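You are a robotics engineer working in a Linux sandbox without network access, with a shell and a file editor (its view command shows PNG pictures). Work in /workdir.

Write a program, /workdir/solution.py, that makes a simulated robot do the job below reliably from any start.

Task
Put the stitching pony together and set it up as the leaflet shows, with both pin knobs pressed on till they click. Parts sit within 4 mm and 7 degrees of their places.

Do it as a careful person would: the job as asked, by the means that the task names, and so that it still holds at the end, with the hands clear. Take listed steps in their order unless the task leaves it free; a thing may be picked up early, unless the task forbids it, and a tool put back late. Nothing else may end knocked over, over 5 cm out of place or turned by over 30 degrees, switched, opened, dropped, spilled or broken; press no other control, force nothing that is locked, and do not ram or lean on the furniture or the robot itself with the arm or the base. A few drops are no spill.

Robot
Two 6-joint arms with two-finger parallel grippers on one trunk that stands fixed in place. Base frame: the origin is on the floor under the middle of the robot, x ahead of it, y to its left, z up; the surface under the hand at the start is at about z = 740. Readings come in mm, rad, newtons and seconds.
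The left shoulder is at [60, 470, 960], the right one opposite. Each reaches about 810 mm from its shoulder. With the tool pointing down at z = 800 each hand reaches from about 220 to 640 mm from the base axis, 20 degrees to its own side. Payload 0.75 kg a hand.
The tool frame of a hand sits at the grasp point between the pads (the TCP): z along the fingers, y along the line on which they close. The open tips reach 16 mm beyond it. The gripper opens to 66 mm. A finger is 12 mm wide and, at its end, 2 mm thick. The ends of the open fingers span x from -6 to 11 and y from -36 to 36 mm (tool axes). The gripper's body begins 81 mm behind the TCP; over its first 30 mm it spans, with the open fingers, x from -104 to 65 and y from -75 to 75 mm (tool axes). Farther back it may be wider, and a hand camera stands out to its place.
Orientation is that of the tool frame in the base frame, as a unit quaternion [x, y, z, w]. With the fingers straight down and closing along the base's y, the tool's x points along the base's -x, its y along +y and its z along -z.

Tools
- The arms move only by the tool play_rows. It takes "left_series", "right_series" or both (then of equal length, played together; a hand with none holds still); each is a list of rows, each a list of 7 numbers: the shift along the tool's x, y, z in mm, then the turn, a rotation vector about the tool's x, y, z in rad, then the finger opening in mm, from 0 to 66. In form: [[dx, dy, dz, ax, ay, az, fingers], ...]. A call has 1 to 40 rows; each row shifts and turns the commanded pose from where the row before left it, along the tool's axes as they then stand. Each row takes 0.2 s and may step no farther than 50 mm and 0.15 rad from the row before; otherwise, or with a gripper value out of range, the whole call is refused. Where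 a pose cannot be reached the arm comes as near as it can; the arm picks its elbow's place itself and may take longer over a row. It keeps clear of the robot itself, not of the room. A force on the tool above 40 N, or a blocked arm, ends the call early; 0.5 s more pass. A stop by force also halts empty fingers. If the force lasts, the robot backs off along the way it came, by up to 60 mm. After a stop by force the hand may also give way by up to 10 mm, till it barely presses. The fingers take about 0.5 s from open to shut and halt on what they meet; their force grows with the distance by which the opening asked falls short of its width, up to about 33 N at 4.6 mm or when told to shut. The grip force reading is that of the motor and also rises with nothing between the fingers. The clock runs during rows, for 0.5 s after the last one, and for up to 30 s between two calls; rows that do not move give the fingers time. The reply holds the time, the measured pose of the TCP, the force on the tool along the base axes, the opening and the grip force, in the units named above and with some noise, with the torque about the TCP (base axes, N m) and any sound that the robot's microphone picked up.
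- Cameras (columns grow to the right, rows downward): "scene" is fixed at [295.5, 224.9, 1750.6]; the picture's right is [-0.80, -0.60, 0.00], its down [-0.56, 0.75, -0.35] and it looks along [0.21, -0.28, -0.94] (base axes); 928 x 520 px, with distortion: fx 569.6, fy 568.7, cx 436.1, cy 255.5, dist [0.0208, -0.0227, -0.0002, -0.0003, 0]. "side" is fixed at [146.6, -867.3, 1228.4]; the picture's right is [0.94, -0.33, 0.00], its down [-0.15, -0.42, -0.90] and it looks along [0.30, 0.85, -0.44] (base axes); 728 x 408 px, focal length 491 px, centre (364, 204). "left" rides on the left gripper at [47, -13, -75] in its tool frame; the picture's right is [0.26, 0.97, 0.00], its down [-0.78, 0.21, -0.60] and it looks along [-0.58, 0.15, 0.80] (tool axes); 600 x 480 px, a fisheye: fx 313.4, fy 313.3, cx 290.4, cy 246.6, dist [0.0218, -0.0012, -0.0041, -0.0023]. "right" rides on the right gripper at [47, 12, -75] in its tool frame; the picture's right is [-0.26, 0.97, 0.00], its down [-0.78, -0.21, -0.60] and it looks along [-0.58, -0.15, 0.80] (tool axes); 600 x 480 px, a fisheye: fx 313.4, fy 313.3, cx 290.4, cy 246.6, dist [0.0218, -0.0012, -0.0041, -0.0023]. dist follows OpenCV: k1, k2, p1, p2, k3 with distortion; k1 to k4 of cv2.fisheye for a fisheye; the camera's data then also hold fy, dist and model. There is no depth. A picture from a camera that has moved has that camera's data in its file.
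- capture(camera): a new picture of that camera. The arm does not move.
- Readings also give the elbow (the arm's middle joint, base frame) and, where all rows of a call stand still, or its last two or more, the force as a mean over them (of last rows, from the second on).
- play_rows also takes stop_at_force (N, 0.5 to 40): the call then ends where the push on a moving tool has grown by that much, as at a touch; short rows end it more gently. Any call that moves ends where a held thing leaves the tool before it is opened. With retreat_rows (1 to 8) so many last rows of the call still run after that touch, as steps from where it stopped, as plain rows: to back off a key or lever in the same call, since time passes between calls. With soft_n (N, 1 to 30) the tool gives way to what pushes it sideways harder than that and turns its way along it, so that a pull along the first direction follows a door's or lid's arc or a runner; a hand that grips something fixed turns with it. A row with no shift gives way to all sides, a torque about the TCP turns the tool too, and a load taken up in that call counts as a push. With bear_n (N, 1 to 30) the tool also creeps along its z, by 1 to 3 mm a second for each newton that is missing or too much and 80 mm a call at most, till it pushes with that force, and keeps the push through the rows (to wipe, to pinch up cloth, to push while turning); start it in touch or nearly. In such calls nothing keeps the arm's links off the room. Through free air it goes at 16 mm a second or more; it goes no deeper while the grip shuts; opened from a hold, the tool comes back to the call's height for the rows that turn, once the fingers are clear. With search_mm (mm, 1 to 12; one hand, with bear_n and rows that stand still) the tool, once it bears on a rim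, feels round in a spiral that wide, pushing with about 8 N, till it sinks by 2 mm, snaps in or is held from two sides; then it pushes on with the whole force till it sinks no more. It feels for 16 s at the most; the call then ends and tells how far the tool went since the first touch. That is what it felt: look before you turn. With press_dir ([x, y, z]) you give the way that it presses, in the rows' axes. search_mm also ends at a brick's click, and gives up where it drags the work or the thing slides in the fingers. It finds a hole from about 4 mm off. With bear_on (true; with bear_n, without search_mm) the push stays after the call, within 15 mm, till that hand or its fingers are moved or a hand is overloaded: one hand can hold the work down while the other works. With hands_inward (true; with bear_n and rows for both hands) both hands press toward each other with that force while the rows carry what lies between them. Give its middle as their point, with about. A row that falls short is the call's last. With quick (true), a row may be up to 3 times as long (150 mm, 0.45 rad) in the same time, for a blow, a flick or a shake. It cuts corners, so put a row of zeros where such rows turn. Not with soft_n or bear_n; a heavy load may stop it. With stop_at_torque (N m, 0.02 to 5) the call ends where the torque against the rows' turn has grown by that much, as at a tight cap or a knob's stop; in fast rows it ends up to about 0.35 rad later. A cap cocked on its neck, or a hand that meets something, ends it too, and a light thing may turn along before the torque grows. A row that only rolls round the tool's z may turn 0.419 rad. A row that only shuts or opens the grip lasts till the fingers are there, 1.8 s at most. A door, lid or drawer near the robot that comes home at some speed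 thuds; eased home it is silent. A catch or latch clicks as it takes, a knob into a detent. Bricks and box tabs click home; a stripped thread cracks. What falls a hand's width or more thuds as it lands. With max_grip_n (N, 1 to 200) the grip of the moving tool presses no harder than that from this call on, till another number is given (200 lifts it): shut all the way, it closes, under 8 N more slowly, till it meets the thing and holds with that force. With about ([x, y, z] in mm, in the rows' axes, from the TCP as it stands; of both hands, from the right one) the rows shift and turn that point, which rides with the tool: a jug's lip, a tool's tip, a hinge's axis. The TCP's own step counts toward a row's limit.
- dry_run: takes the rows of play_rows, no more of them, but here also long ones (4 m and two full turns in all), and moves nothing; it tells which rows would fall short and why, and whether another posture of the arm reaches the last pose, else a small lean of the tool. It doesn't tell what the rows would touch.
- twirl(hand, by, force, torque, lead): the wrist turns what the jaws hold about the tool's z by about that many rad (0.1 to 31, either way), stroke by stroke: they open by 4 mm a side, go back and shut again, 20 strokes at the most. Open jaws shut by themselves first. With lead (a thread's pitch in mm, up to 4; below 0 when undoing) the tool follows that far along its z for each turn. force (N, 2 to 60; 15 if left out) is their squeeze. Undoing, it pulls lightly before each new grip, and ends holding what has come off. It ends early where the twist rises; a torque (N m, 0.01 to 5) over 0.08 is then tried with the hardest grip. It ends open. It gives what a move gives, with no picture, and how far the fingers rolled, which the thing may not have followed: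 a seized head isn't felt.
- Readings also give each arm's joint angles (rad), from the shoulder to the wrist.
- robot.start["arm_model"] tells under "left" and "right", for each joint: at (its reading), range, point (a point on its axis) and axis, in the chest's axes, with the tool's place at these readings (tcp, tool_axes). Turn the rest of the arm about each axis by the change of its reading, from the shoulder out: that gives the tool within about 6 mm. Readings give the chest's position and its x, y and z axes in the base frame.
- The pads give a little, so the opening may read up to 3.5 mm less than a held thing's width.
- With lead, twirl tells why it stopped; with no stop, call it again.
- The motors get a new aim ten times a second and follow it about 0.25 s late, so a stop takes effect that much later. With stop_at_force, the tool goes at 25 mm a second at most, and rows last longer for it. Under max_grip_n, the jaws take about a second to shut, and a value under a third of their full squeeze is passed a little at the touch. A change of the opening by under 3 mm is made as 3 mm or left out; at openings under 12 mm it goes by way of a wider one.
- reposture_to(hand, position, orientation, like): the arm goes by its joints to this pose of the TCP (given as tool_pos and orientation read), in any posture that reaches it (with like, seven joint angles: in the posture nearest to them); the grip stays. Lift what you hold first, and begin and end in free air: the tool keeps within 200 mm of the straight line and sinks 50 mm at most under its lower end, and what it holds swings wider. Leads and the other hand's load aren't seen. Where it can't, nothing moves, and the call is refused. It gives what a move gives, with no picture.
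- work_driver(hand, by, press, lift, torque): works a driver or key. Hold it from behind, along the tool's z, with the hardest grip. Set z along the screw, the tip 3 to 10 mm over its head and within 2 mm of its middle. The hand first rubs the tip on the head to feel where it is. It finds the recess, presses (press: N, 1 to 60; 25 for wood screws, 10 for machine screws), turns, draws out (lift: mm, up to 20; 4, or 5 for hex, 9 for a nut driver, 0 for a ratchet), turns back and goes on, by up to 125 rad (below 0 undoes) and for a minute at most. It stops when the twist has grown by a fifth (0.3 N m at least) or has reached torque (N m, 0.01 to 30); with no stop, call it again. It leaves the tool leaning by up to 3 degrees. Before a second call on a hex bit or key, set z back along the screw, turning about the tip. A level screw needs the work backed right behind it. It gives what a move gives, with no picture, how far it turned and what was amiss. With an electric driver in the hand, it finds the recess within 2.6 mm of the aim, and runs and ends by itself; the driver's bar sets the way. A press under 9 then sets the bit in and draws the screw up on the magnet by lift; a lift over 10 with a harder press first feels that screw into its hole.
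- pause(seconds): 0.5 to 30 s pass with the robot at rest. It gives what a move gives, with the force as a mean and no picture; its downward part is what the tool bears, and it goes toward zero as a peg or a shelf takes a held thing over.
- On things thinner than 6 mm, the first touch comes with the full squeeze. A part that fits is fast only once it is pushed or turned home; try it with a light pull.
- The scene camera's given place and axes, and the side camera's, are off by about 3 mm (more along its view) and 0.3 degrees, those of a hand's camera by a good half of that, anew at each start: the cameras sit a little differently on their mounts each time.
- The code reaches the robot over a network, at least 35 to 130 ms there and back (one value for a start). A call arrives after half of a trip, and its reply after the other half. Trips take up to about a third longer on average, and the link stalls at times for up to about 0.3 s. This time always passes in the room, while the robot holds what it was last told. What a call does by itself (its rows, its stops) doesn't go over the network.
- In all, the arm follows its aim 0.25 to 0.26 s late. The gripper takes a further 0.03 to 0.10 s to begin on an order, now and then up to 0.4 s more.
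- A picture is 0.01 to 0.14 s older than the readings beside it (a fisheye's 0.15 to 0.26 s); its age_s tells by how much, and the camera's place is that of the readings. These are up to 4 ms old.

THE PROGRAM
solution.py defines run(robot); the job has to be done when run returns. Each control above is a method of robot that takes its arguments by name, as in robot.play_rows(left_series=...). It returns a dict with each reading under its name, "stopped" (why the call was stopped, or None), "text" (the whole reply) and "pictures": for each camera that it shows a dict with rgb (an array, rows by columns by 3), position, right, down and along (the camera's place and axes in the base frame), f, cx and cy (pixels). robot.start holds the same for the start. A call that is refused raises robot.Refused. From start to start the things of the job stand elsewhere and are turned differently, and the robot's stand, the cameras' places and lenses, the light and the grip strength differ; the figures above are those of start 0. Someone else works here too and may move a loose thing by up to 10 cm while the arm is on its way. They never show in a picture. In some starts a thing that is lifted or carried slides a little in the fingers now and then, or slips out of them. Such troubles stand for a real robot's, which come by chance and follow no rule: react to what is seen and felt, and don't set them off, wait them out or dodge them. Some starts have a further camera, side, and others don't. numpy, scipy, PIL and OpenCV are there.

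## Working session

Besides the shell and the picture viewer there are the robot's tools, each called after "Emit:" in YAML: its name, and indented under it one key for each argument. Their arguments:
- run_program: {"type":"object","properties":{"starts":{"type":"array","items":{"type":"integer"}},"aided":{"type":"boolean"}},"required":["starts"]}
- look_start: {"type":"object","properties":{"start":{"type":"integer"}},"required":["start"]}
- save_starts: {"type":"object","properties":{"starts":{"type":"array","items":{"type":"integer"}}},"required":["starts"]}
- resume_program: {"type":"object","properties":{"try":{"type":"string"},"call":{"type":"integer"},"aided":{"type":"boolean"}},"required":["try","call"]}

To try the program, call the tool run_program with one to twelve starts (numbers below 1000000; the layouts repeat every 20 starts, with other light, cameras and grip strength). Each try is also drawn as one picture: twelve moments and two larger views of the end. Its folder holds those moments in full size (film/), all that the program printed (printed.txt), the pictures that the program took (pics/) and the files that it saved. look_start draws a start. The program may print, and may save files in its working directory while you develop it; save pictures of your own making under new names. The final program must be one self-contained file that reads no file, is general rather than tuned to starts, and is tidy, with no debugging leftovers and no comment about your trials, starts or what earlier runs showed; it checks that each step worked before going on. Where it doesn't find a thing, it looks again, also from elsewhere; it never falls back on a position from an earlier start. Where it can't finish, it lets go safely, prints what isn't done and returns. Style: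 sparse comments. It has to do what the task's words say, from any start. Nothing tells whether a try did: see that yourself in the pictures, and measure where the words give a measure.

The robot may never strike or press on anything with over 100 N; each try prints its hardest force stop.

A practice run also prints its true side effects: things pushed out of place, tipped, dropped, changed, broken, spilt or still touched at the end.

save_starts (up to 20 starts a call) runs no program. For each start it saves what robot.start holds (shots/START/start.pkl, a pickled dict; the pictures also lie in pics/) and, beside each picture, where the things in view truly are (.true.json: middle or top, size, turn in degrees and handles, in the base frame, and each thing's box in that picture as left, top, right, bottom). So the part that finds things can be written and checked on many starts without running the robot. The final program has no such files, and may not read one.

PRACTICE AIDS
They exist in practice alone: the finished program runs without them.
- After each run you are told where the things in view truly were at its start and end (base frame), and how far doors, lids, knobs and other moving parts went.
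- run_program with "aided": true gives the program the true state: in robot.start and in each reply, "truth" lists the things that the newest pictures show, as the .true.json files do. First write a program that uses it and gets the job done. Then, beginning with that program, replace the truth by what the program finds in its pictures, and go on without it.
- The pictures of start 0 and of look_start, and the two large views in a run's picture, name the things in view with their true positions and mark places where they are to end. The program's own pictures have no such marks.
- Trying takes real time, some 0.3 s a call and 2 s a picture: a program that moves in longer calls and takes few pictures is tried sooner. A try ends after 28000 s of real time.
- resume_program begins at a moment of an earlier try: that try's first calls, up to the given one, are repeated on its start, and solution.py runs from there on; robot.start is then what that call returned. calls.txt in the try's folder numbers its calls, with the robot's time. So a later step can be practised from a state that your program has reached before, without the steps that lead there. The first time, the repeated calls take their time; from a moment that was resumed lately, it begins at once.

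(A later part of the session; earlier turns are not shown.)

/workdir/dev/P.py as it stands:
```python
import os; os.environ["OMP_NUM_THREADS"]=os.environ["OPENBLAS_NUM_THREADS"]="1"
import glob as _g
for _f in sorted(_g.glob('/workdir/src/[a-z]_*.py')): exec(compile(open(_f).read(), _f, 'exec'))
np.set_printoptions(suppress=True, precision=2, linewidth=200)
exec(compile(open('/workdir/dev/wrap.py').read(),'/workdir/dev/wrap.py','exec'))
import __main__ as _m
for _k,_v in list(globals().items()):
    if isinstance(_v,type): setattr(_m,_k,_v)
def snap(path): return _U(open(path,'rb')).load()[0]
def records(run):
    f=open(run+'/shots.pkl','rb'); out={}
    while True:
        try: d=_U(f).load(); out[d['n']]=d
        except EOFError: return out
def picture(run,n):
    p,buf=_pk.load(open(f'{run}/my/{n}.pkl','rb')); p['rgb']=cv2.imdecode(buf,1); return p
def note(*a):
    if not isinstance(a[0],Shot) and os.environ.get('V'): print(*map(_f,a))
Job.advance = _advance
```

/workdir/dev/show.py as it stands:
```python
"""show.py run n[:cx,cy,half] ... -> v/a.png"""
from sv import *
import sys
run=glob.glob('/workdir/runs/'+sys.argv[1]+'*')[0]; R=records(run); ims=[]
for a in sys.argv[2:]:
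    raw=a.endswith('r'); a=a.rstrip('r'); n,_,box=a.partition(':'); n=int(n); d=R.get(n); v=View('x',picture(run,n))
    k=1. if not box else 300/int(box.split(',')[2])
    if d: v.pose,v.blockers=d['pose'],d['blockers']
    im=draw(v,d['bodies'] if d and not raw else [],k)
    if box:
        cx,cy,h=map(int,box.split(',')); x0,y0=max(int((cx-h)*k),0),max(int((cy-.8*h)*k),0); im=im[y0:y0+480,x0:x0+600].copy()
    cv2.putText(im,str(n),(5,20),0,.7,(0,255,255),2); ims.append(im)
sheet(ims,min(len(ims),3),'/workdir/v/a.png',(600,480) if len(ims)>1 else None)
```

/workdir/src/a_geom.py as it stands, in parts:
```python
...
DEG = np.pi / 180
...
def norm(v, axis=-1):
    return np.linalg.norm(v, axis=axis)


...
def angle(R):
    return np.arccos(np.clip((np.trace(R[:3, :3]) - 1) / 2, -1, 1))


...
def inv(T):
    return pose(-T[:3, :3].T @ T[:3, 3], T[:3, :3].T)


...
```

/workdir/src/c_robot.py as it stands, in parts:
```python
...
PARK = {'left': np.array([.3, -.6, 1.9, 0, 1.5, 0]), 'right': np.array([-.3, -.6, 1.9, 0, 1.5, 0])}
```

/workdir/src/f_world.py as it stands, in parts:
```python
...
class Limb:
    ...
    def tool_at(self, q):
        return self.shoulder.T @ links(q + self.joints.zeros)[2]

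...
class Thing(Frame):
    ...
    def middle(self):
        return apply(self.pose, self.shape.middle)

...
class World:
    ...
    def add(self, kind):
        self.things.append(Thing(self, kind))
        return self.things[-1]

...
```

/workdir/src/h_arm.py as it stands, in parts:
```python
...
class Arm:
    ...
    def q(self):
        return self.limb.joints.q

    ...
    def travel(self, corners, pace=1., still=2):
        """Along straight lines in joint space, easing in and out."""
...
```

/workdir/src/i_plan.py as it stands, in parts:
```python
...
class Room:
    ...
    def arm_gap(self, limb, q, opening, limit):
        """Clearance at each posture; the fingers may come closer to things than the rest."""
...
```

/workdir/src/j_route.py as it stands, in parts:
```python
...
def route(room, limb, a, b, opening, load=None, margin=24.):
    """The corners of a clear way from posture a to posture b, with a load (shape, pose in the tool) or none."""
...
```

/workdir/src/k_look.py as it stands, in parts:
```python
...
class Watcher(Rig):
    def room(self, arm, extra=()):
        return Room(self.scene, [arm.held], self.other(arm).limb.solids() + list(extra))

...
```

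```bash
cd /workdir; cat src/f_world.py
```

```text
# ---------------------------------------------------------------- the estimate of the whole scene

class Frame:
    """A pose relative to a parent frame; its error is six entries of the world's covariance."""

    def __init__(self, world, T, parent=None, shift=0., turn=0.):
        self.world, self.T, self.parent = world, T, parent
        self.slot = slice(6 * len(world.frames), 6 * len(world.frames) + 6)
        world.frames.append(self)
        world.cov = np.pad(world.cov, (0, 6))
        self.forget(spread_of(pose(), shift, turn))

    @property
    def pose(self):
        return self.T if self.parent is None else self.parent.pose @ self.T

    def own_jacobian(self):
        return np.eye(6)

    def step(self, d):
        self.T = nudge(self.T, d)

    def jacobian(self, relative_to=None):
        J = np.zeros((6, len(self.world.cov))) if self.parent is None else adjoint(inv(self.T)) @ self.parent.jacobian()
        J[:, self.slot] = self.own_jacobian()
        if relative_to is not None:
            J -= adjoint(inv(self.pose) @ relative_to.pose) @ relative_to.jacobian()
        return J

    def doubt(self, relative_to=None):
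        J = self.jacobian(relative_to)
        return J @ self.world.cov @ J.T + 1e-10 * np.eye(6)

    def forget(self, cov):
        self.world.cov[self.slot], self.world.cov[:, self.slot] = 0, 0
        self.world.cov[self.slot, self.slot] = cov

    def loosen(self, cov):
        self.world.cov[self.slot, self.slot] += cov

    def attach(self, parent, S=np.eye(4)):
        """Changes its parent, and moves its own axes by S, without moving it."""
        A = np.eye(len(self.world.cov))
        A[self.slot] = adjoint(inv(S)) @ self.jacobian(parent)
        self.T, self.parent = (self.pose if parent is None else inv(parent.pose) @ self.pose) @ S, parent
        self.world.cov = A @ self.world.cov @ A.T


class Joints(Frame):
    """The tool as the joints give it; its error lies in the joints' zeros."""

    def __init__(self, world, shoulder):
        self.q, self.zeros = np.zeros(6), np.zeros(6)
        super().__init__(world, pose(), shoulder)

    def own_jacobian(self):
        return tool_jacobian(self.q + self.zeros)

    def step(self, d):
        self.zeros = self.zeros + d
        self.T = links(self.q + self.zeros)[2]


class Limb:
    """Where one arm and its camera truly are."""

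    def __init__(self, world, hand, shoulder):
        self.hand, self.width, self.origin = hand, OPEN, shoulder
        self.shoulder = Frame(world, pose(shoulder))
        self.joints = Joints(world, self.shoulder)
        self.tool = Frame(world, pose(), self.joints)
        self.camera = Frame(world, camera_mount(hand), self.tool, (1.2, 1.2, 2.4), .14)
        self.forget()

    def forget(self):
        self.shoulder.T = pose(self.origin)
        self.shoulder.forget(spread_of(pose(), (4, 4, 1.5), (.4, .4, .05)))
        self.joints.forget(np.diag((np.array([1, .8, .8, 2.5, 2, 2.5]) * DEG) ** 2))

    def read(self, q, width):
        moved = np.abs(q - self.joints.q).max()
        self.joints.q, self.width = q, width
        self.joints.step(np.zeros(6))
        if moved > .12:
            self.tool.T = pose()
            self.tool.forget(spread_of(pose(), .3, .08))
            self.joints.loosen(np.eye(6) * (.004 * DEG) ** 2)
        else:
            self.tool.loosen(spread_of(pose(), .03 + 1.5 * moved, .01 + .4 * moved))

    def posture(self, T):
        """The joint readings at which the tool truly stands at T."""
        return posture(inv(self.shoulder.T) @ T) - self.joints.zeros

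    def tool_at(self, q):
        return self.shoulder.T @ links(q + self.joints.zeros)[2]

    def gazes(self, target, eyes, rolls):
        """Tool poses, by eye and roll, that show the target in the clear upper middle of the hand's picture."""
        mount = self.camera.T
        gaze = turn_onto(mount[:3, :3] @ unit([0, -.3, 1]), EZ)
        way = unit(target - np.atleast_2d(eyes))
        facing = spin(2, np.arctan2(way[:, 1], way[:, 0])) @ spin(1, np.arccos(way[:, 2]))
        R = facing[:, None] @ spin(2, rolls) @ gaze
        return poses(np.atleast_2d(eyes)[:, None] - R @ mount[:3, 3], R)

    def solids(self, own_camera=False, q=None):
        tool = self.tool.pose if q is None else self.tool_at(q)
        fingers = [(FINGER_SHADOWS[side], tool @ pose((0, side * self.width / 2, 0))) for side in (1, -1)]
        upper, fore, _ = links((self.joints.q if q is None else q) + self.joints.zeros)
        rest = [(PALM, tool), (FORE_LINK, self.shoulder.T @ fore), (UPPER_LINK, self.shoulder.T @ upper)]
        return fingers if own_camera else fingers + rest


class Thing(Frame):
    def __init__(self, world, kind):
        super().__init__(world, pose())
        self.kind, self.shape, self.found, self.seat = kind, kind.shape, False, None
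        self.merit, self.upset, self.doubted, self.searches, self.shunned = 0., False, False, 0, []
        self.nudged = 0

    @property
    def middle(self):
        return apply(self.pose, self.shape.middle)

    def put(self, T, parent=None, shift=4., turn=5.):
        """Sets it down at T, relative to the parent; flat on the table, it can only slide and spin."""
        self.T, self.parent, self.found = T, parent, True
        rest = resting(self.kind, T) if parent is None else None
        if rest is None:
            self.forget(spread_of(T, shift, turn, self.shape.middle))
        else:
            self.T = rest
            self.forget(spread_of(rest, (shift, shift, .3), (.2, .2, turn), self.shape.middle))

    def unseat(self):
        if self.seat:
            self.seat.thing, self.seat.settled, self.seat.clicked, self.seat = None, None, self.kind is not KNOB, None
        self.attach(None)

    def lose(self):
        if not (self.seat and self.seat.locked):
            self.unseat()
            self.found, self.upset, self.searches, self.shunned = False, True, 0, []

    def mishaps(self):
        """Ever wider doubts, for what may have befallen it since it was last seen."""
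        T, middle = self.T, self.shape.middle
        if any(self.parent is limb.tool for limb in self.world.limbs.values()):
            return [spread_of(T, (d, .1, d), (.2 + d / 5, 3 * d, .2 + d / 5), apply(inv(T), PAD)) for d in (.4, 3, 8)]
        if self.seat:
            sizes = (.2,) if self.seat.locked else (.2, 4, 14)
            return [spread_of(T, d / 6 + d * np.abs(self.seat.out), d / 3, middle) for d in sizes]
        free = float(resting(self.kind, self.pose) is None)
        return [spread_of(T, np.array([1, 1, free]) * d, np.array([free, free, 1]) * d * 60 / self.shape.radius, middle)
                for d in (0, 3, 10)]


def resting(kind, T, height=3., tilt=3.5):
    """The pose flat on the table that is next to T, if there is one."""
    middle = kind.shape.middle
    ups = np.array([S[:3, :3] @ U[2, :3] for U in kind.rests for S in kind.alike])
    up = ups[(ups @ T[2, :3]).argmax()]
    if kind.turned and abs(up[2]) < .99:
        up = np.r_[unit(T[2, :2]) * norm(up[:2]), up[2]]
    R = turn_onto(T[:3, :3] @ up, EZ) @ T[:3, :3]
    flat = pose(apply(T, middle) - R @ middle, R)
    lift = TABLE - apply(flat, kind.shape.hull)[:, 2].min() + (kind.shape.lo[2] if up[2] > .99 else 0)
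    return shifted(flat, EZ * lift) if abs(lift) < height and up @ T[2, :3] > np.cos(tilt * DEG) else None


class Shot(View):
    """A picture together with the state of the robot when it was taken."""

    def __init__(self, world, name, picture):
        super().__init__(name, picture, world.greys.get(name))
        world.greys.setdefault(name, self.grey)
        if name not in world.cameras:
            world.cameras[name] = Frame(world, self.nominal, None, (3.5, 3.5, 6), .4)
        self.camera, self.world = world.cameras[name], world
        self.readings = {hand: (limb.joints.q, limb.width) for hand, limb in world.limbs.items()}
        self.refresh()

    def refresh(self):
        self.pose = self.camera.pose
        self.blockers = [solid for hand, limb in self.world.limbs.items() for solid in limb.solids(hand == self.name)]

    def backdrop(self):
        """Which pixels look past the table."""
        width, height = self.lens.size
        rays = self.lens.rays(grid(np.arange(1.5, height, 4), np.arange(1.5, width, 4), 0)[:, 1::-1]) @ self.pose[:3, :3].T
        spots = self.pose[:3, 3] + rays * (self.pose[2, 3] - TABLE) / np.maximum(-rays[:, 2:], 1e-3)
        off = np.uint8(self.world.inset(spots) < 0).reshape(len(np.arange(1.5, height, 4)), -1)
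        return cv2.resize(off, (width, height), interpolation=cv2.INTER_NEAREST) > 0

    def bare(self, spots):
        """The chance that the bare table shows at these points; nan where they are out of view."""
        P = apply(inv(self.pose), spots)
        uv = self.lens.project(P)
        return np.where(self.lens.sees(uv) & (P[..., 2] > 10), self.chance(BENCH, uv) + self.chance(CREAM, uv), np.nan)


class World:
    def __init__(self, shoulders):
        self.frames, self.cov, self.greys, self.things = [], np.zeros((0, 0)), {}, []
        self.edge = np.array([200., 0.])
        self.limbs = {hand: Limb(self, hand, shoulders[hand]) for hand in HANDS}
        self.cameras = {hand: limb.camera for hand, limb in self.limbs.items()}

    def add(self, kind):
        self.things.append(Thing(self, kind))
        return self.things[-1]

    def inset(self, P):
        """How far points lie within the part of the table that is in use."""
        x, y = P[..., 0], P[..., 1]
        return np.minimum(np.minimum(x - self.edge[0] - self.edge[1] * y, 1000 - x), 780 - np.abs(y))

    def bodies(self, without=()):
        return [(t.shape, t.pose) for t in self.things if t.found and t not in without]

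    def correct(self, frame, reference, X, H, g=np.zeros(6)):
        """Takes in that the frame was measured at X from the reference, with information H and gradient g there."""
        taken = np.zeros(len(self.cov))
        for _ in range(3):
            J = frame.jacobian(reference)
            gain = self.cov @ J.T @ np.linalg.inv(np.eye(6) + H @ J @ self.cov @ J.T)
            now = frame.pose if reference is None else inv(reference.pose) @ frame.pose
            change = gain @ (g + H @ (between(now, X) + J @ taken)) - taken
            taken += change
            for f in self.frames:
                f.step(change[f.slot])
            if np.abs(change).max() < .2:
                break
        self.cov -= gain @ H @ J @ self.cov
        self.cov = (self.cov + self.cov.T) / 2

    def recall(self, readings):
        for hand, (q, width) in readings.items():
            self.limbs[hand].read(q, width)

    def haze(self, shot, thing, cov):
        """How far (px) the thing may be from where it is expected in the shot; None if it is out of view."""
        X = inv(shot.pose) @ thing.pose
        P = thing.shape.face[:60]
        P = P[shot.lens.sees(shot.lens.project(apply(X, P)))]
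        if len(P) < 6:
            return None
        rays = P[::6] - inv(X)[:3, 3]
        levers, sight = np.array([np.c_[np.eye(3), -skew(p)] for p in P[::6]]), unit(rays)[:, :, None]
        levers -= sight * (sight.transpose(0, 2, 1) @ levers)
        return np.sqrt(np.einsum('nij,jk,nik->n', levers, cov, levers).max()) * shot.lens.f[0] / norm(rays).mean()

    def match_colours(self, shot, thing, cov, haze):
        T, shape = thing.pose, thing.shape
        evidence, stiffness = Evidence(shot, thing.kind, self.bodies([thing]), 1 + haze / 25), np.linalg.inv(cov)

        def score(Ts):
            D = inv(T) @ Ts
            d = np.c_[D[:, :3, 3], Rotation.from_matrix(D[:, :3, :3]).as_rotvec()]
            return evidence.score(Ts, 500) - shape.area / 1500 * ((d @ stiffness) * d).sum(1)
        trials = scatter(np.tile(T, (300, 1, 1)), cov, 1.2)
        return climb(score, trials[np.argsort(-score(trials))[:3]], lambda Ts, s: scatter(Ts, cov, .8 * s), 12)[0][0]

    def measure(self, shot, thing, extra=0.):
        """Fits one thing in a shot, about where it may be; None if too little of it can be seen."""
        shot.refresh()
        T, cov = thing.pose, thing.doubt(shot.camera) + extra
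        haze, guess, reach = self.haze(shot, thing, cov), None, 2 * cov
        if haze is None:
            return None
        if haze > 9 and STEEL not in thing.kind.mats:
            guess, size = self.match_colours(shot, thing, cov, haze), thing.shape.radius
            rough = spread_of(guess, 2.5 + size / 30, 1 + 200 / size, thing.shape.middle)
            reach = np.linalg.inv(np.linalg.inv(rough) + np.linalg.inv(2 * cov))
        fit = Fit(thing.shape, T, cov, [shot], self.bodies([thing]), guess, reach)
        if fit.points < 8:
            return None
        d = between(T, fit.T)
        fit.surprise = np.sqrt(d @ np.linalg.solve(cov, d))
        return fit

    def track(self, shot, thing, doubts=(0.,), enough=.55):
        """Follows a thing in a shot, with the first of the doubts that explains it well; gives the fit or None."""
        best = None
        for k, extra in enumerate(doubts):
            fit = self.measure(shot, thing, extra)
            if fit is None:
                break
            fit.extra, fit.level = extra, k
            fit.good = fit.share > enough + .06 * k and fit.hits > 6 + k * thing.shape.radius / 3 and fit.surprise < 5.5
            if best is None or fit.good and fit.share > best.share + .1 * (best.surprise < 5.5):
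                best = fit
            if best.good and best.share > .74:
                break
        if best and best.good:
            thing.loosen(best.extra)
            self.correct(thing, shot.camera, inv(shot.pose) @ best.T, best.H, best.g)
            shot.refresh()
        return best

    def try_reversed(self, shot, thing):
        """Turns a thing end for end if it fits a close picture better so."""
        flip, marks = thing.kind.about_middle(rx(np.pi)), []
        for _ in range(2):
            fit = self.measure(shot, thing, thing.mishaps()[1])
            marks.append(fit.hits + fit.inner_hits - .4 * fit.points if fit else 0)
            thing.attach(thing.parent, flip)
        if marks[1] > marks[0] + 3:
            thing.attach(thing.parent, flip)
        note('  reversed?', thing.kind.name, marks)

    def presence(self, shot, thing):
        """How well a thing shows where it should, by its colour or, steel, by its edges; nan if it is mostly hidden."""
        if STEEL in thing.kind.mats:
            fit = self.measure(shot, thing) if shot.name in HANDS else None
            return fit.share if fit and fit.points > 40 else np.nan
        bodies, eye = [(thing.shape, thing.pose)] + self.bodies([thing]), shot.pose[:3, 3]
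        P = apply(thing.pose, thing.shape.face[:120] - 1.5 * thing.shape.face_normal[:120])
        uv = shot.lens.project(apply(inv(shot.pose), P))
        _, who, mat = cast(bodies + shot.blockers, eye, unit(P - eye))
        own = (who == 0) & (mat != CREAM) & shot.lens.sees(uv)
        return shot.chance(mat[own], uv[own]).mean() if own.mean() > .33 else np.nan

    def fit_fingers(self, shot):
        """Finds how the camera sits on the hand from the open fingers in its picture."""
        limb = self.limbs[shot.name]
        blades = Shape(*[Piece(FINGERS[s].pieces[0].verts + (0, s * limb.width / 2, 0), BLACK) for s in (1, -1)])
        blades.rank[blades.points[:, 2] < -28] = np.inf
        shot.refresh()
        shot.blockers = []
        fit = Fit(blades, limb.tool.pose, limb.tool.doubt(limb.camera), [shot], [])
        if fit.share > .4:
            self.correct(limb.tool, limb.camera, inv(shot.pose) @ fit.T, fit.H, fit.g)
        shot.refresh()
        return fit
```

```bash
cd /workdir/dev; python3 show.py 032_start38 111 113 114 115 133 134
```

```text
(no output)
```

View /workdir/v/a.png

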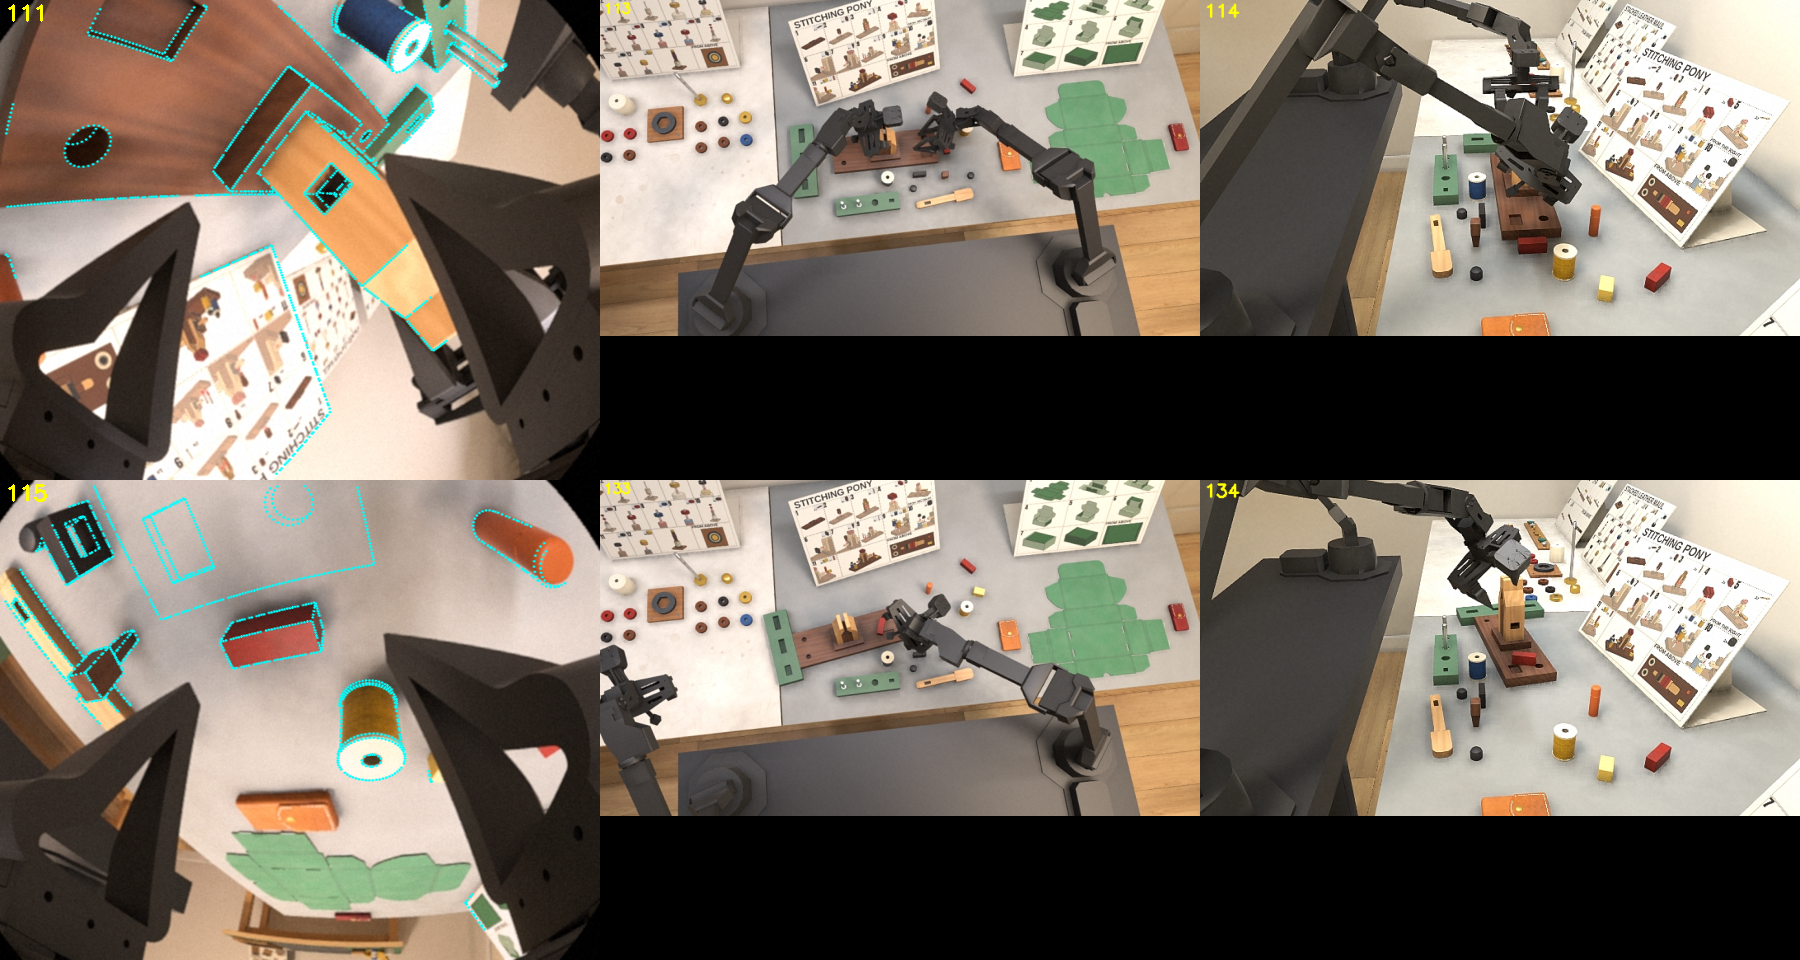

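```bash
cd /workdir/dev; awk -F'[/ ]' '$1>=331 && $1<=343' ../runs/032_start38/log.txt | cut -c1-170; sed -n 331,344p ../runs/032_start38/calls.txt; cat > t35.py <<'E'
from sv import *
job=snap('/workdir/runs/032_start38/snap337.pkl'); W=job.scene
arm=job.arms['left']; room=job.room(arm)
print(arm.q,arm.opening,arm.limb.width,arm.tool, room.arm_gap(arm.limb,arm.q[None],arm.opening,24))
print([ (t.kind.name,t.middle.round()) for t in W.parts if t.seat])
for k in range(4):
  for margin in (24,12,5):
    c=route(room,arm.limb,arm.q,PARK['left'],arm.opening,None,margin)
    if c:
        cs=[arm.q]+c; Q=np.vstack([np.linspace(a,b,60) for a,b in zip(cs,cs[1:])]); g=room.arm_gap(arm.limb,Q,arm.opening,24)
        print(margin,len(c),g.min(),g[:40:2].round(1),[arm.limb.tool_at(q)[:3,3].round() for q in cs]); break
E
python3 t35.py; python3 show.py 032_start38 112 110 113:430,220,120 114:400,170,120
```

```text
331/110     look left base (True 0 0.93 55 0.61) [-0.0 0.0 0.0 0.0 0.0 -0.0]
331/110     look left jaw None [0.0 0.0 0.0 0.0 0.0 0.0]
331/110   gauge 0.72 1.08 0.40
336/111     look right base (True 0 0.88 269 0.48) [0.0 0.0 -0.0 0.0 -0.0 -0.0]
336/111     look right jaw (True 0 0.67 167 0.38) [0.1 0.2 0.1 -0.1 -0.1 -0.3]
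337/112     look left base (True 0 0.90 72 0.60) [-0.0 0.0 0.0 0.0 0.0 -0.0]
337/112     look left jaw (True 0 0.81 52 1.00) [0.5 0.1 -0.1 0.1 -0.3 0.0]
337/112   SEATED jaw True [0.8 0.9 0.9] [1.9 -0.3 0.7 -0.0 -0.7 -0.5]
337/112 == advance cpu 81.55 t 528.90
339/114 PLAN cover (right) 5.07 grasp [0.6 -0.0 28.9] [0.5 -0.0 -0.9] 50.50 0
340/114 travel left miss [6.9 1.0 7.9 -5.3 -3.5 11.7]
341/114 travel right miss [-0.3 3.6 -5.6 2.1 5.0 -0.1]
342/115     look right base (False 0 0.00 184 0.00) [0.0 0.0 0.0 0.0 0.0 0.0]
342/115     look right cover (True 0 0.94 98 0.56) [-0.4 -0.1 0.0 0.1 0.1 -0.0]
343/115 travel right miss [0.4 0.9 7.9 4.0 -1.4 -3.6]
331 523.4 s capture
332 524.2 s play_rows
333 525.9 s play_rows
334 527.8 s play_rows
335 528.9 s pause
336 528.9 s capture
337 529.2 s capture
338 529.4 s capture
339 529.5 s capture
340 538.8 s play_rows
341 544.7 s play_rows
342 544.7 s capture
343 547.2 s play_rows
344 547.3 s capture
[-0.72  0.83  0.90 -0.44  1.06  1.01] 49.9 50.2 [[ -0.01   1.00  -0.00 480.11]
 [  0.86   0.01  -0.51   1.74]
 [ -0.51  -0.00  -0.86 897.88]
 [  0.00   0.00   0.00   1.00]] [2.03]
[('jaw', array([482.00,  23.00, 837.00])), ('jaw', array([481.00, -12.00, 838.00])), ('spacer', array([481.00,   5.00, 811.00]))]
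12 3 2.0300345610546398 [2.00 2.20 2.30 2.50 2.60 2.70 3.00 2.90 2.80 2.70 2.60 2.50 2.50 2.80 3.10 3.30 3.40 3.50 3.70 3.80] [array([480.00,   2.00, 898.00]), array([480.00, -30.00, 930.00]), array([480.00,  43.00, 997.00]), array([ 283.00,  539.00, 1131.00])]
12 2 2.0300345610546398 [ 2.00  2.50  2.20  2.80  2.70  4.20  9.80 15.70 22.00 24.00 24.00 24.00 24.00 24.00 24.00 24.00 24.00 24.00 24.00 24.00] [array([480.00,   2.00, 898.00]), array([459.00, 192.00, 976.00]), array([ 283.00,  539.00, 1131.00])]
12 3 2.0300345610546398 [2.00 2.20 2.30 2.50 2.60 2.70 3.00 2.90 2.80 2.70 2.60 2.50 2.50 2.80 3.10 3.30 3.40 3.50 3.70 3.80] [array([480.00,   2.00, 898.00]), array([480.00, -30.00, 930.00]), array([480.00,  43.00, 997.00]), array([ 283.00,  539.00, 1131.00])]
12 2 1.4058025108787753 [ 2.00  2.80  1.40 10.10 22.00 24.00 24.00 24.00 24.00 24.00 24.00 24.00 24.00 24.00 24.00 24.00 24.00 24.00 24.00 24.00] [array([480.00,   2.00, 898.00]), array([ 366.00,  390.00, 1086.00]), array([ 283.00,  539.00, 1131.00])]
```

View /workdir/v/a.png

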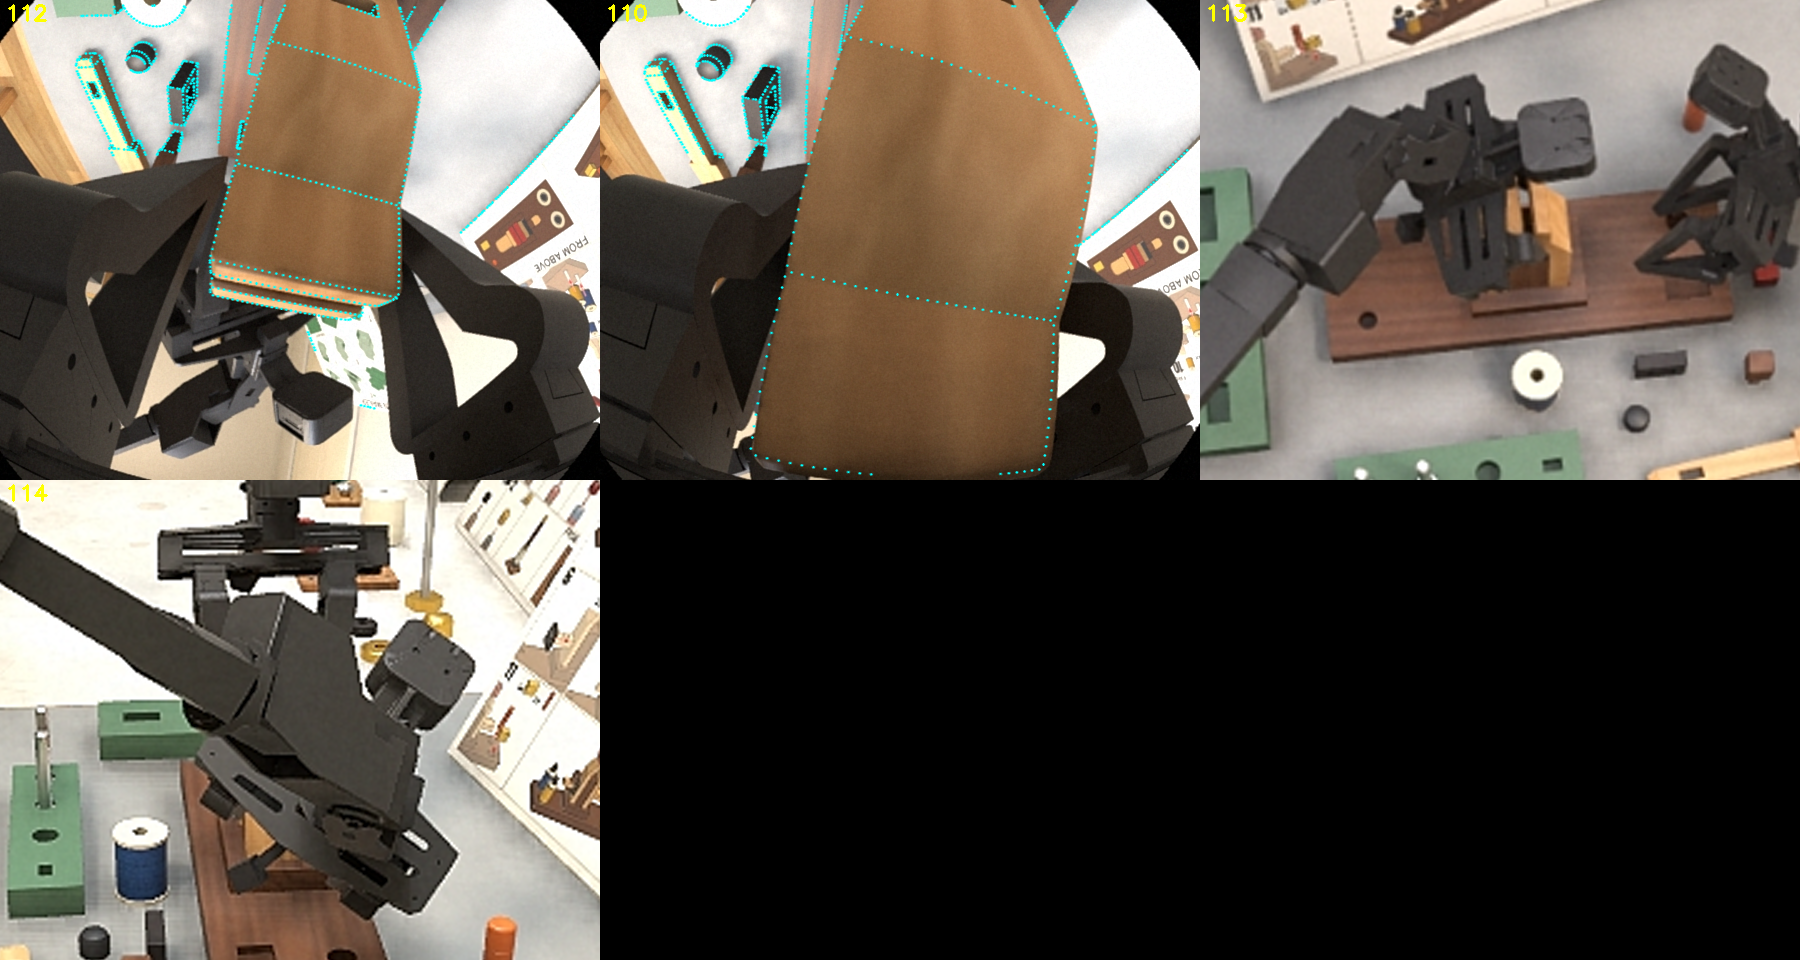

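```bash
cd /workdir; cat > solution.py <<'E'
def run(robot):
    robot.capture(camera='scene')
E
```

```text
(no output)
```

Emit:
resume_program:
  try: "032_start38"
  call: 340

```text
start 38: the program ran to its end; ended at 539 s after 1 calls; force stops 0; side effects: pony rack tall was pushed out of place; picture: runs/033_start38/film.png
truly, at the start (base frame, mm): stitching pony base middle [485.0, 5.0, 761.0], turned -90.0 degrees; spacer block middle [302.0, 229.0, 781.0], turned 65.0 degrees; pony jaw middle [581.0, 142.0, 762.0], turned 39.0 degrees; leather jaw cover middle [481.0, -186.0, 751.0], turned -90.0 degrees; pony jaw middle [481.0, 269.0, 766.0], turned 118.0 degrees; leather jaw cover middle [672.0, -286.0, 751.0], turned 130.0 degrees; draw bar middle [315.0, -159.0, 747.0], turned -83.0 degrees; leather washer middle [397.0, -92.0, 757.0], turned -1.0 degrees; wedge middle [382.0, -165.0, 768.0], turned 176.0 degrees; reel pin middle [323.0, 145.0, 785.0], turned -89.0 degrees; thread reel middle [524.0, -253.0, 764.0], turned 116.0 degrees; reel pin middle [324.0, 99.0, 785.0], turned -89.0 degrees; thread reel middle [392.0, 6.0, 764.0], turned 98.0 degrees; needle case middle [603.0, -148.0, 771.0], turned 68.0 degrees; beeswax block middle [592.0, -21.0, 752.0], turned 0.0 degrees; pin knob middle [607.0, -68.0, 749.0], turned 66.0 degrees
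truly, at the end (base frame, mm): stitching pony base middle [475.0, 122.0, 761.0], turned -80.0 degrees; spacer block middle [475.0, 122.0, 811.0], turned -80.0 degrees; pony jaw middle [478.0, 104.0, 838.0], turned -80.0 degrees; leather jaw cover middle [481.0, -186.0, 751.0], turned -90.0 degrees; pony jaw middle [472.0, 139.0, 838.0], turned 100.0 degrees; leather jaw cover middle [672.0, -286.0, 751.0], turned 130.0 degrees; draw bar middle [315.0, -159.0, 747.0], turned -83.0 degrees; leather washer middle [397.0, -92.0, 757.0], turned -1.0 degrees; wedge middle [382.0, -165.0, 768.0], turned 176.0 degrees; reel pin middle [323.0, 145.0, 785.0], turned -89.0 degrees; thread reel middle [524.0, -253.0, 764.0], turned 116.0 degrees; reel pin middle [324.0, 99.0, 785.0], turned -89.0 degrees; thread reel middle [392.0, 6.0, 764.0], turned 98.0 degrees; needle case middle [603.0, -148.0, 771.0], turned 68.0 degrees; beeswax block middle [580.0, -306.0, 752.0], turned 69.0 degrees; pin knob middle [358.0, -69.0, 749.0], turned -9.0 degrees
```

```bash
cd /workdir/dev; cat > t36.py <<'E'
from sv import *
job=snap('/workdir/runs/032_start38/snap337.pkl'); W=job.scene
arm=job.arms['left']; room=job.room(arm); seen=set()
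class Rec(Exception): pass
for k in range(60):
  for margin in (24,12,5):
    c=route(room,arm.limb,arm.q,PARK['left'],arm.opening,None,margin)
    if c:
        key=tuple(np.round(c[0],3))
        if key in seen: break
        seen.add(key); out=[]
        arm.follow=lambda P,still=0: out.append(P); arm.learn=lambda *a:0
        arm.travel(c,.6 if margin<20 else 1)
        P=np.vstack([arm.q,out[0]]); Q=np.vstack([np.linspace(a,b,8) for a,b in zip(P,P[1:])])
        g=room.arm_gap(arm.limb,Q,arm.opening,24); Ts=arm.limb.tool_at(Q)
        tight=np.flatnonzero(g<6); L=norm(np.diff(Ts[:,:3,3],axis=0))
        print(margin,len(P),'min %.1f'%g.min(),'tight mm %.0f'%L[tight[tight<len(L)]].sum(),'a4min %.2f'%Q[:,4].min(),[(arm.limb.tool_at(q)[:3,3].round().astype(int).tolist(),round(angle(inv(arm.tool)@arm.limb.tool_at(q))/DEG)) for q in c[:-1]],flush=True); break
E
python3 t36.py
```

```text
12 36 min 2.0 tight mm 63 a4min 1.06 [([480, -30, 930], 0), ([480, 43, 997], 0)]
12 33 min 2.0 tight mm 38 a4min 1.06 [([459, 192, 976], 27)]
12 34 min 1.2 tight mm 42 a4min 1.06 [([366, 390, 1086], 83)]
12 37 min 1.5 tight mm 42 a4min 1.06 [([391, 327, 950], 55)]
12 33 min 1.8 tight mm 39 a4min 1.06 [([450, 278, 962], 56)]
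12 30 min 1.0 tight mm 52 a4min 1.06 [([330, 293, 1051], 69)]
12 32 min 0.9 tight mm 38 a4min 1.06 [([423, 322, 1004], 60)]
12 32 min 2.0 tight mm 45 a4min 1.06 [([479, 75, 950], 10)]
12 33 min 0.6 tight mm 42 a4min 1.06 [([402, 337, 1073], 66)]
12 34 min 2.0 tight mm 38 a4min 1.06 [([427, 258, 1006], 46)]
12 32 min 1.8 tight mm 45 a4min 1.06 [([476, 107, 972], 17)]
12 32 min 1.6 tight mm 41 a4min 1.06 [([460, 182, 980], 23)]
12 36 min 0.8 tight mm 38 a4min 1.06 [([358, 367, 983], 59)]
12 32 min 1.3 tight mm 43 a4min 1.06 [([434, 238, 1034], 62)]
12 33 min 1.2 tight mm 45 a4min 1.06 [([478, 68, 949], 10)]
12 30 min 1.2 tight mm 40 a4min 1.06 [([432, 221, 962], 41)]
12 37 min 0.6 tight mm 41 a4min 1.06 [([390, 338, 978], 87)]
12 32 min 2.0 tight mm 38 a4min 1.06 [([476, 130, 923], 18)]
12 35 min 1.3 tight mm 41 a4min 1.06 [([434, 267, 1014], 36)]
12 32 min 0.5 tight mm 41 a4min 1.06 [([415, 296, 1040], 52)]
```

```bash
cd /workdir; for r in runs/03[12]_* runs/030* runs/029*; do echo -n "$(basename $r): "; grep -h " base (False" $r/log.txt | awk '{printf "%s:%s/%s ", $1,$7,$8}' | cut -c1-330; echo; done
```

```text
031_start1000: 998/325:0.49/231 

031_start1002: 
031_start41: 1131/338:0.55/220 

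031_start43: 
031_start48: 411/139:0.47/65 

031_start49: 630/197:0.51/31 1475/446:0.49/100 

031_start50: 1090/324:0.53/112 1232/366:0.54/89 1244/368:0.52/89 1250/370:0.54/89 1843/504:0.49/92 1847/506:0.50/93 1860/508:0.52/92 1864/510:0.51/92 1900/516:0.53/88 

031_start57: 
032_start30: 563/192:0.70/8 

032_start35: 377/125:0.55/64 

032_start36: 
032_start37: 478/157:0.54/50 742/234:0.53/25 1236/373:0.37/36 1334/404:0.39/32 

032_start38: 342/115:0.00/184 364/121:0.05/62 366/122:0.08/47 368/123:0.05/206 369/124:0.09/46 372/125:0.05/204 373/126:0.09/45 383/127:0.04/166 384/128:0.07/71 389/129:0.05/199 390/130:0.07/73 394/131:0.03/275 397/132:0.08/219 404/137:0.13/135 406/138:0.25/103 410/139:0.12/190 416/142:0.06/346 418/143:0.11/227 421/144:0.04/233 452/159:0.08/

032_start39: 
032_start40: 66/28:0.53/58 1199/356:0.53/84 

032_start42: 1104/335:0.48/95 1108/337:0.48/94 1124/339:0.41/93 1128/341:0.41/93 1134/343:0.40/92 

030_start2: 
030_start7: 
029_start24: 83/35:0.33/88 1075/330:0.41/71 1353/410:0.04/8 1474/463:0.53/183 

029_start25: 130/47:0.52/11 1251/387:0.45/24 1286/405:0.30/28 

029_start26: 305/103:0.52/96 

029_start27: 848/260:0.50/312 1201/380:0.38/75 

029_start31: 923/268:0.37/14 1109/313:0.43/180 1115/315:0.44/193 

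029_start32: 391/133:0.51/157 1159/334:0.43/72 

029_start33: 
029_start34: 
```

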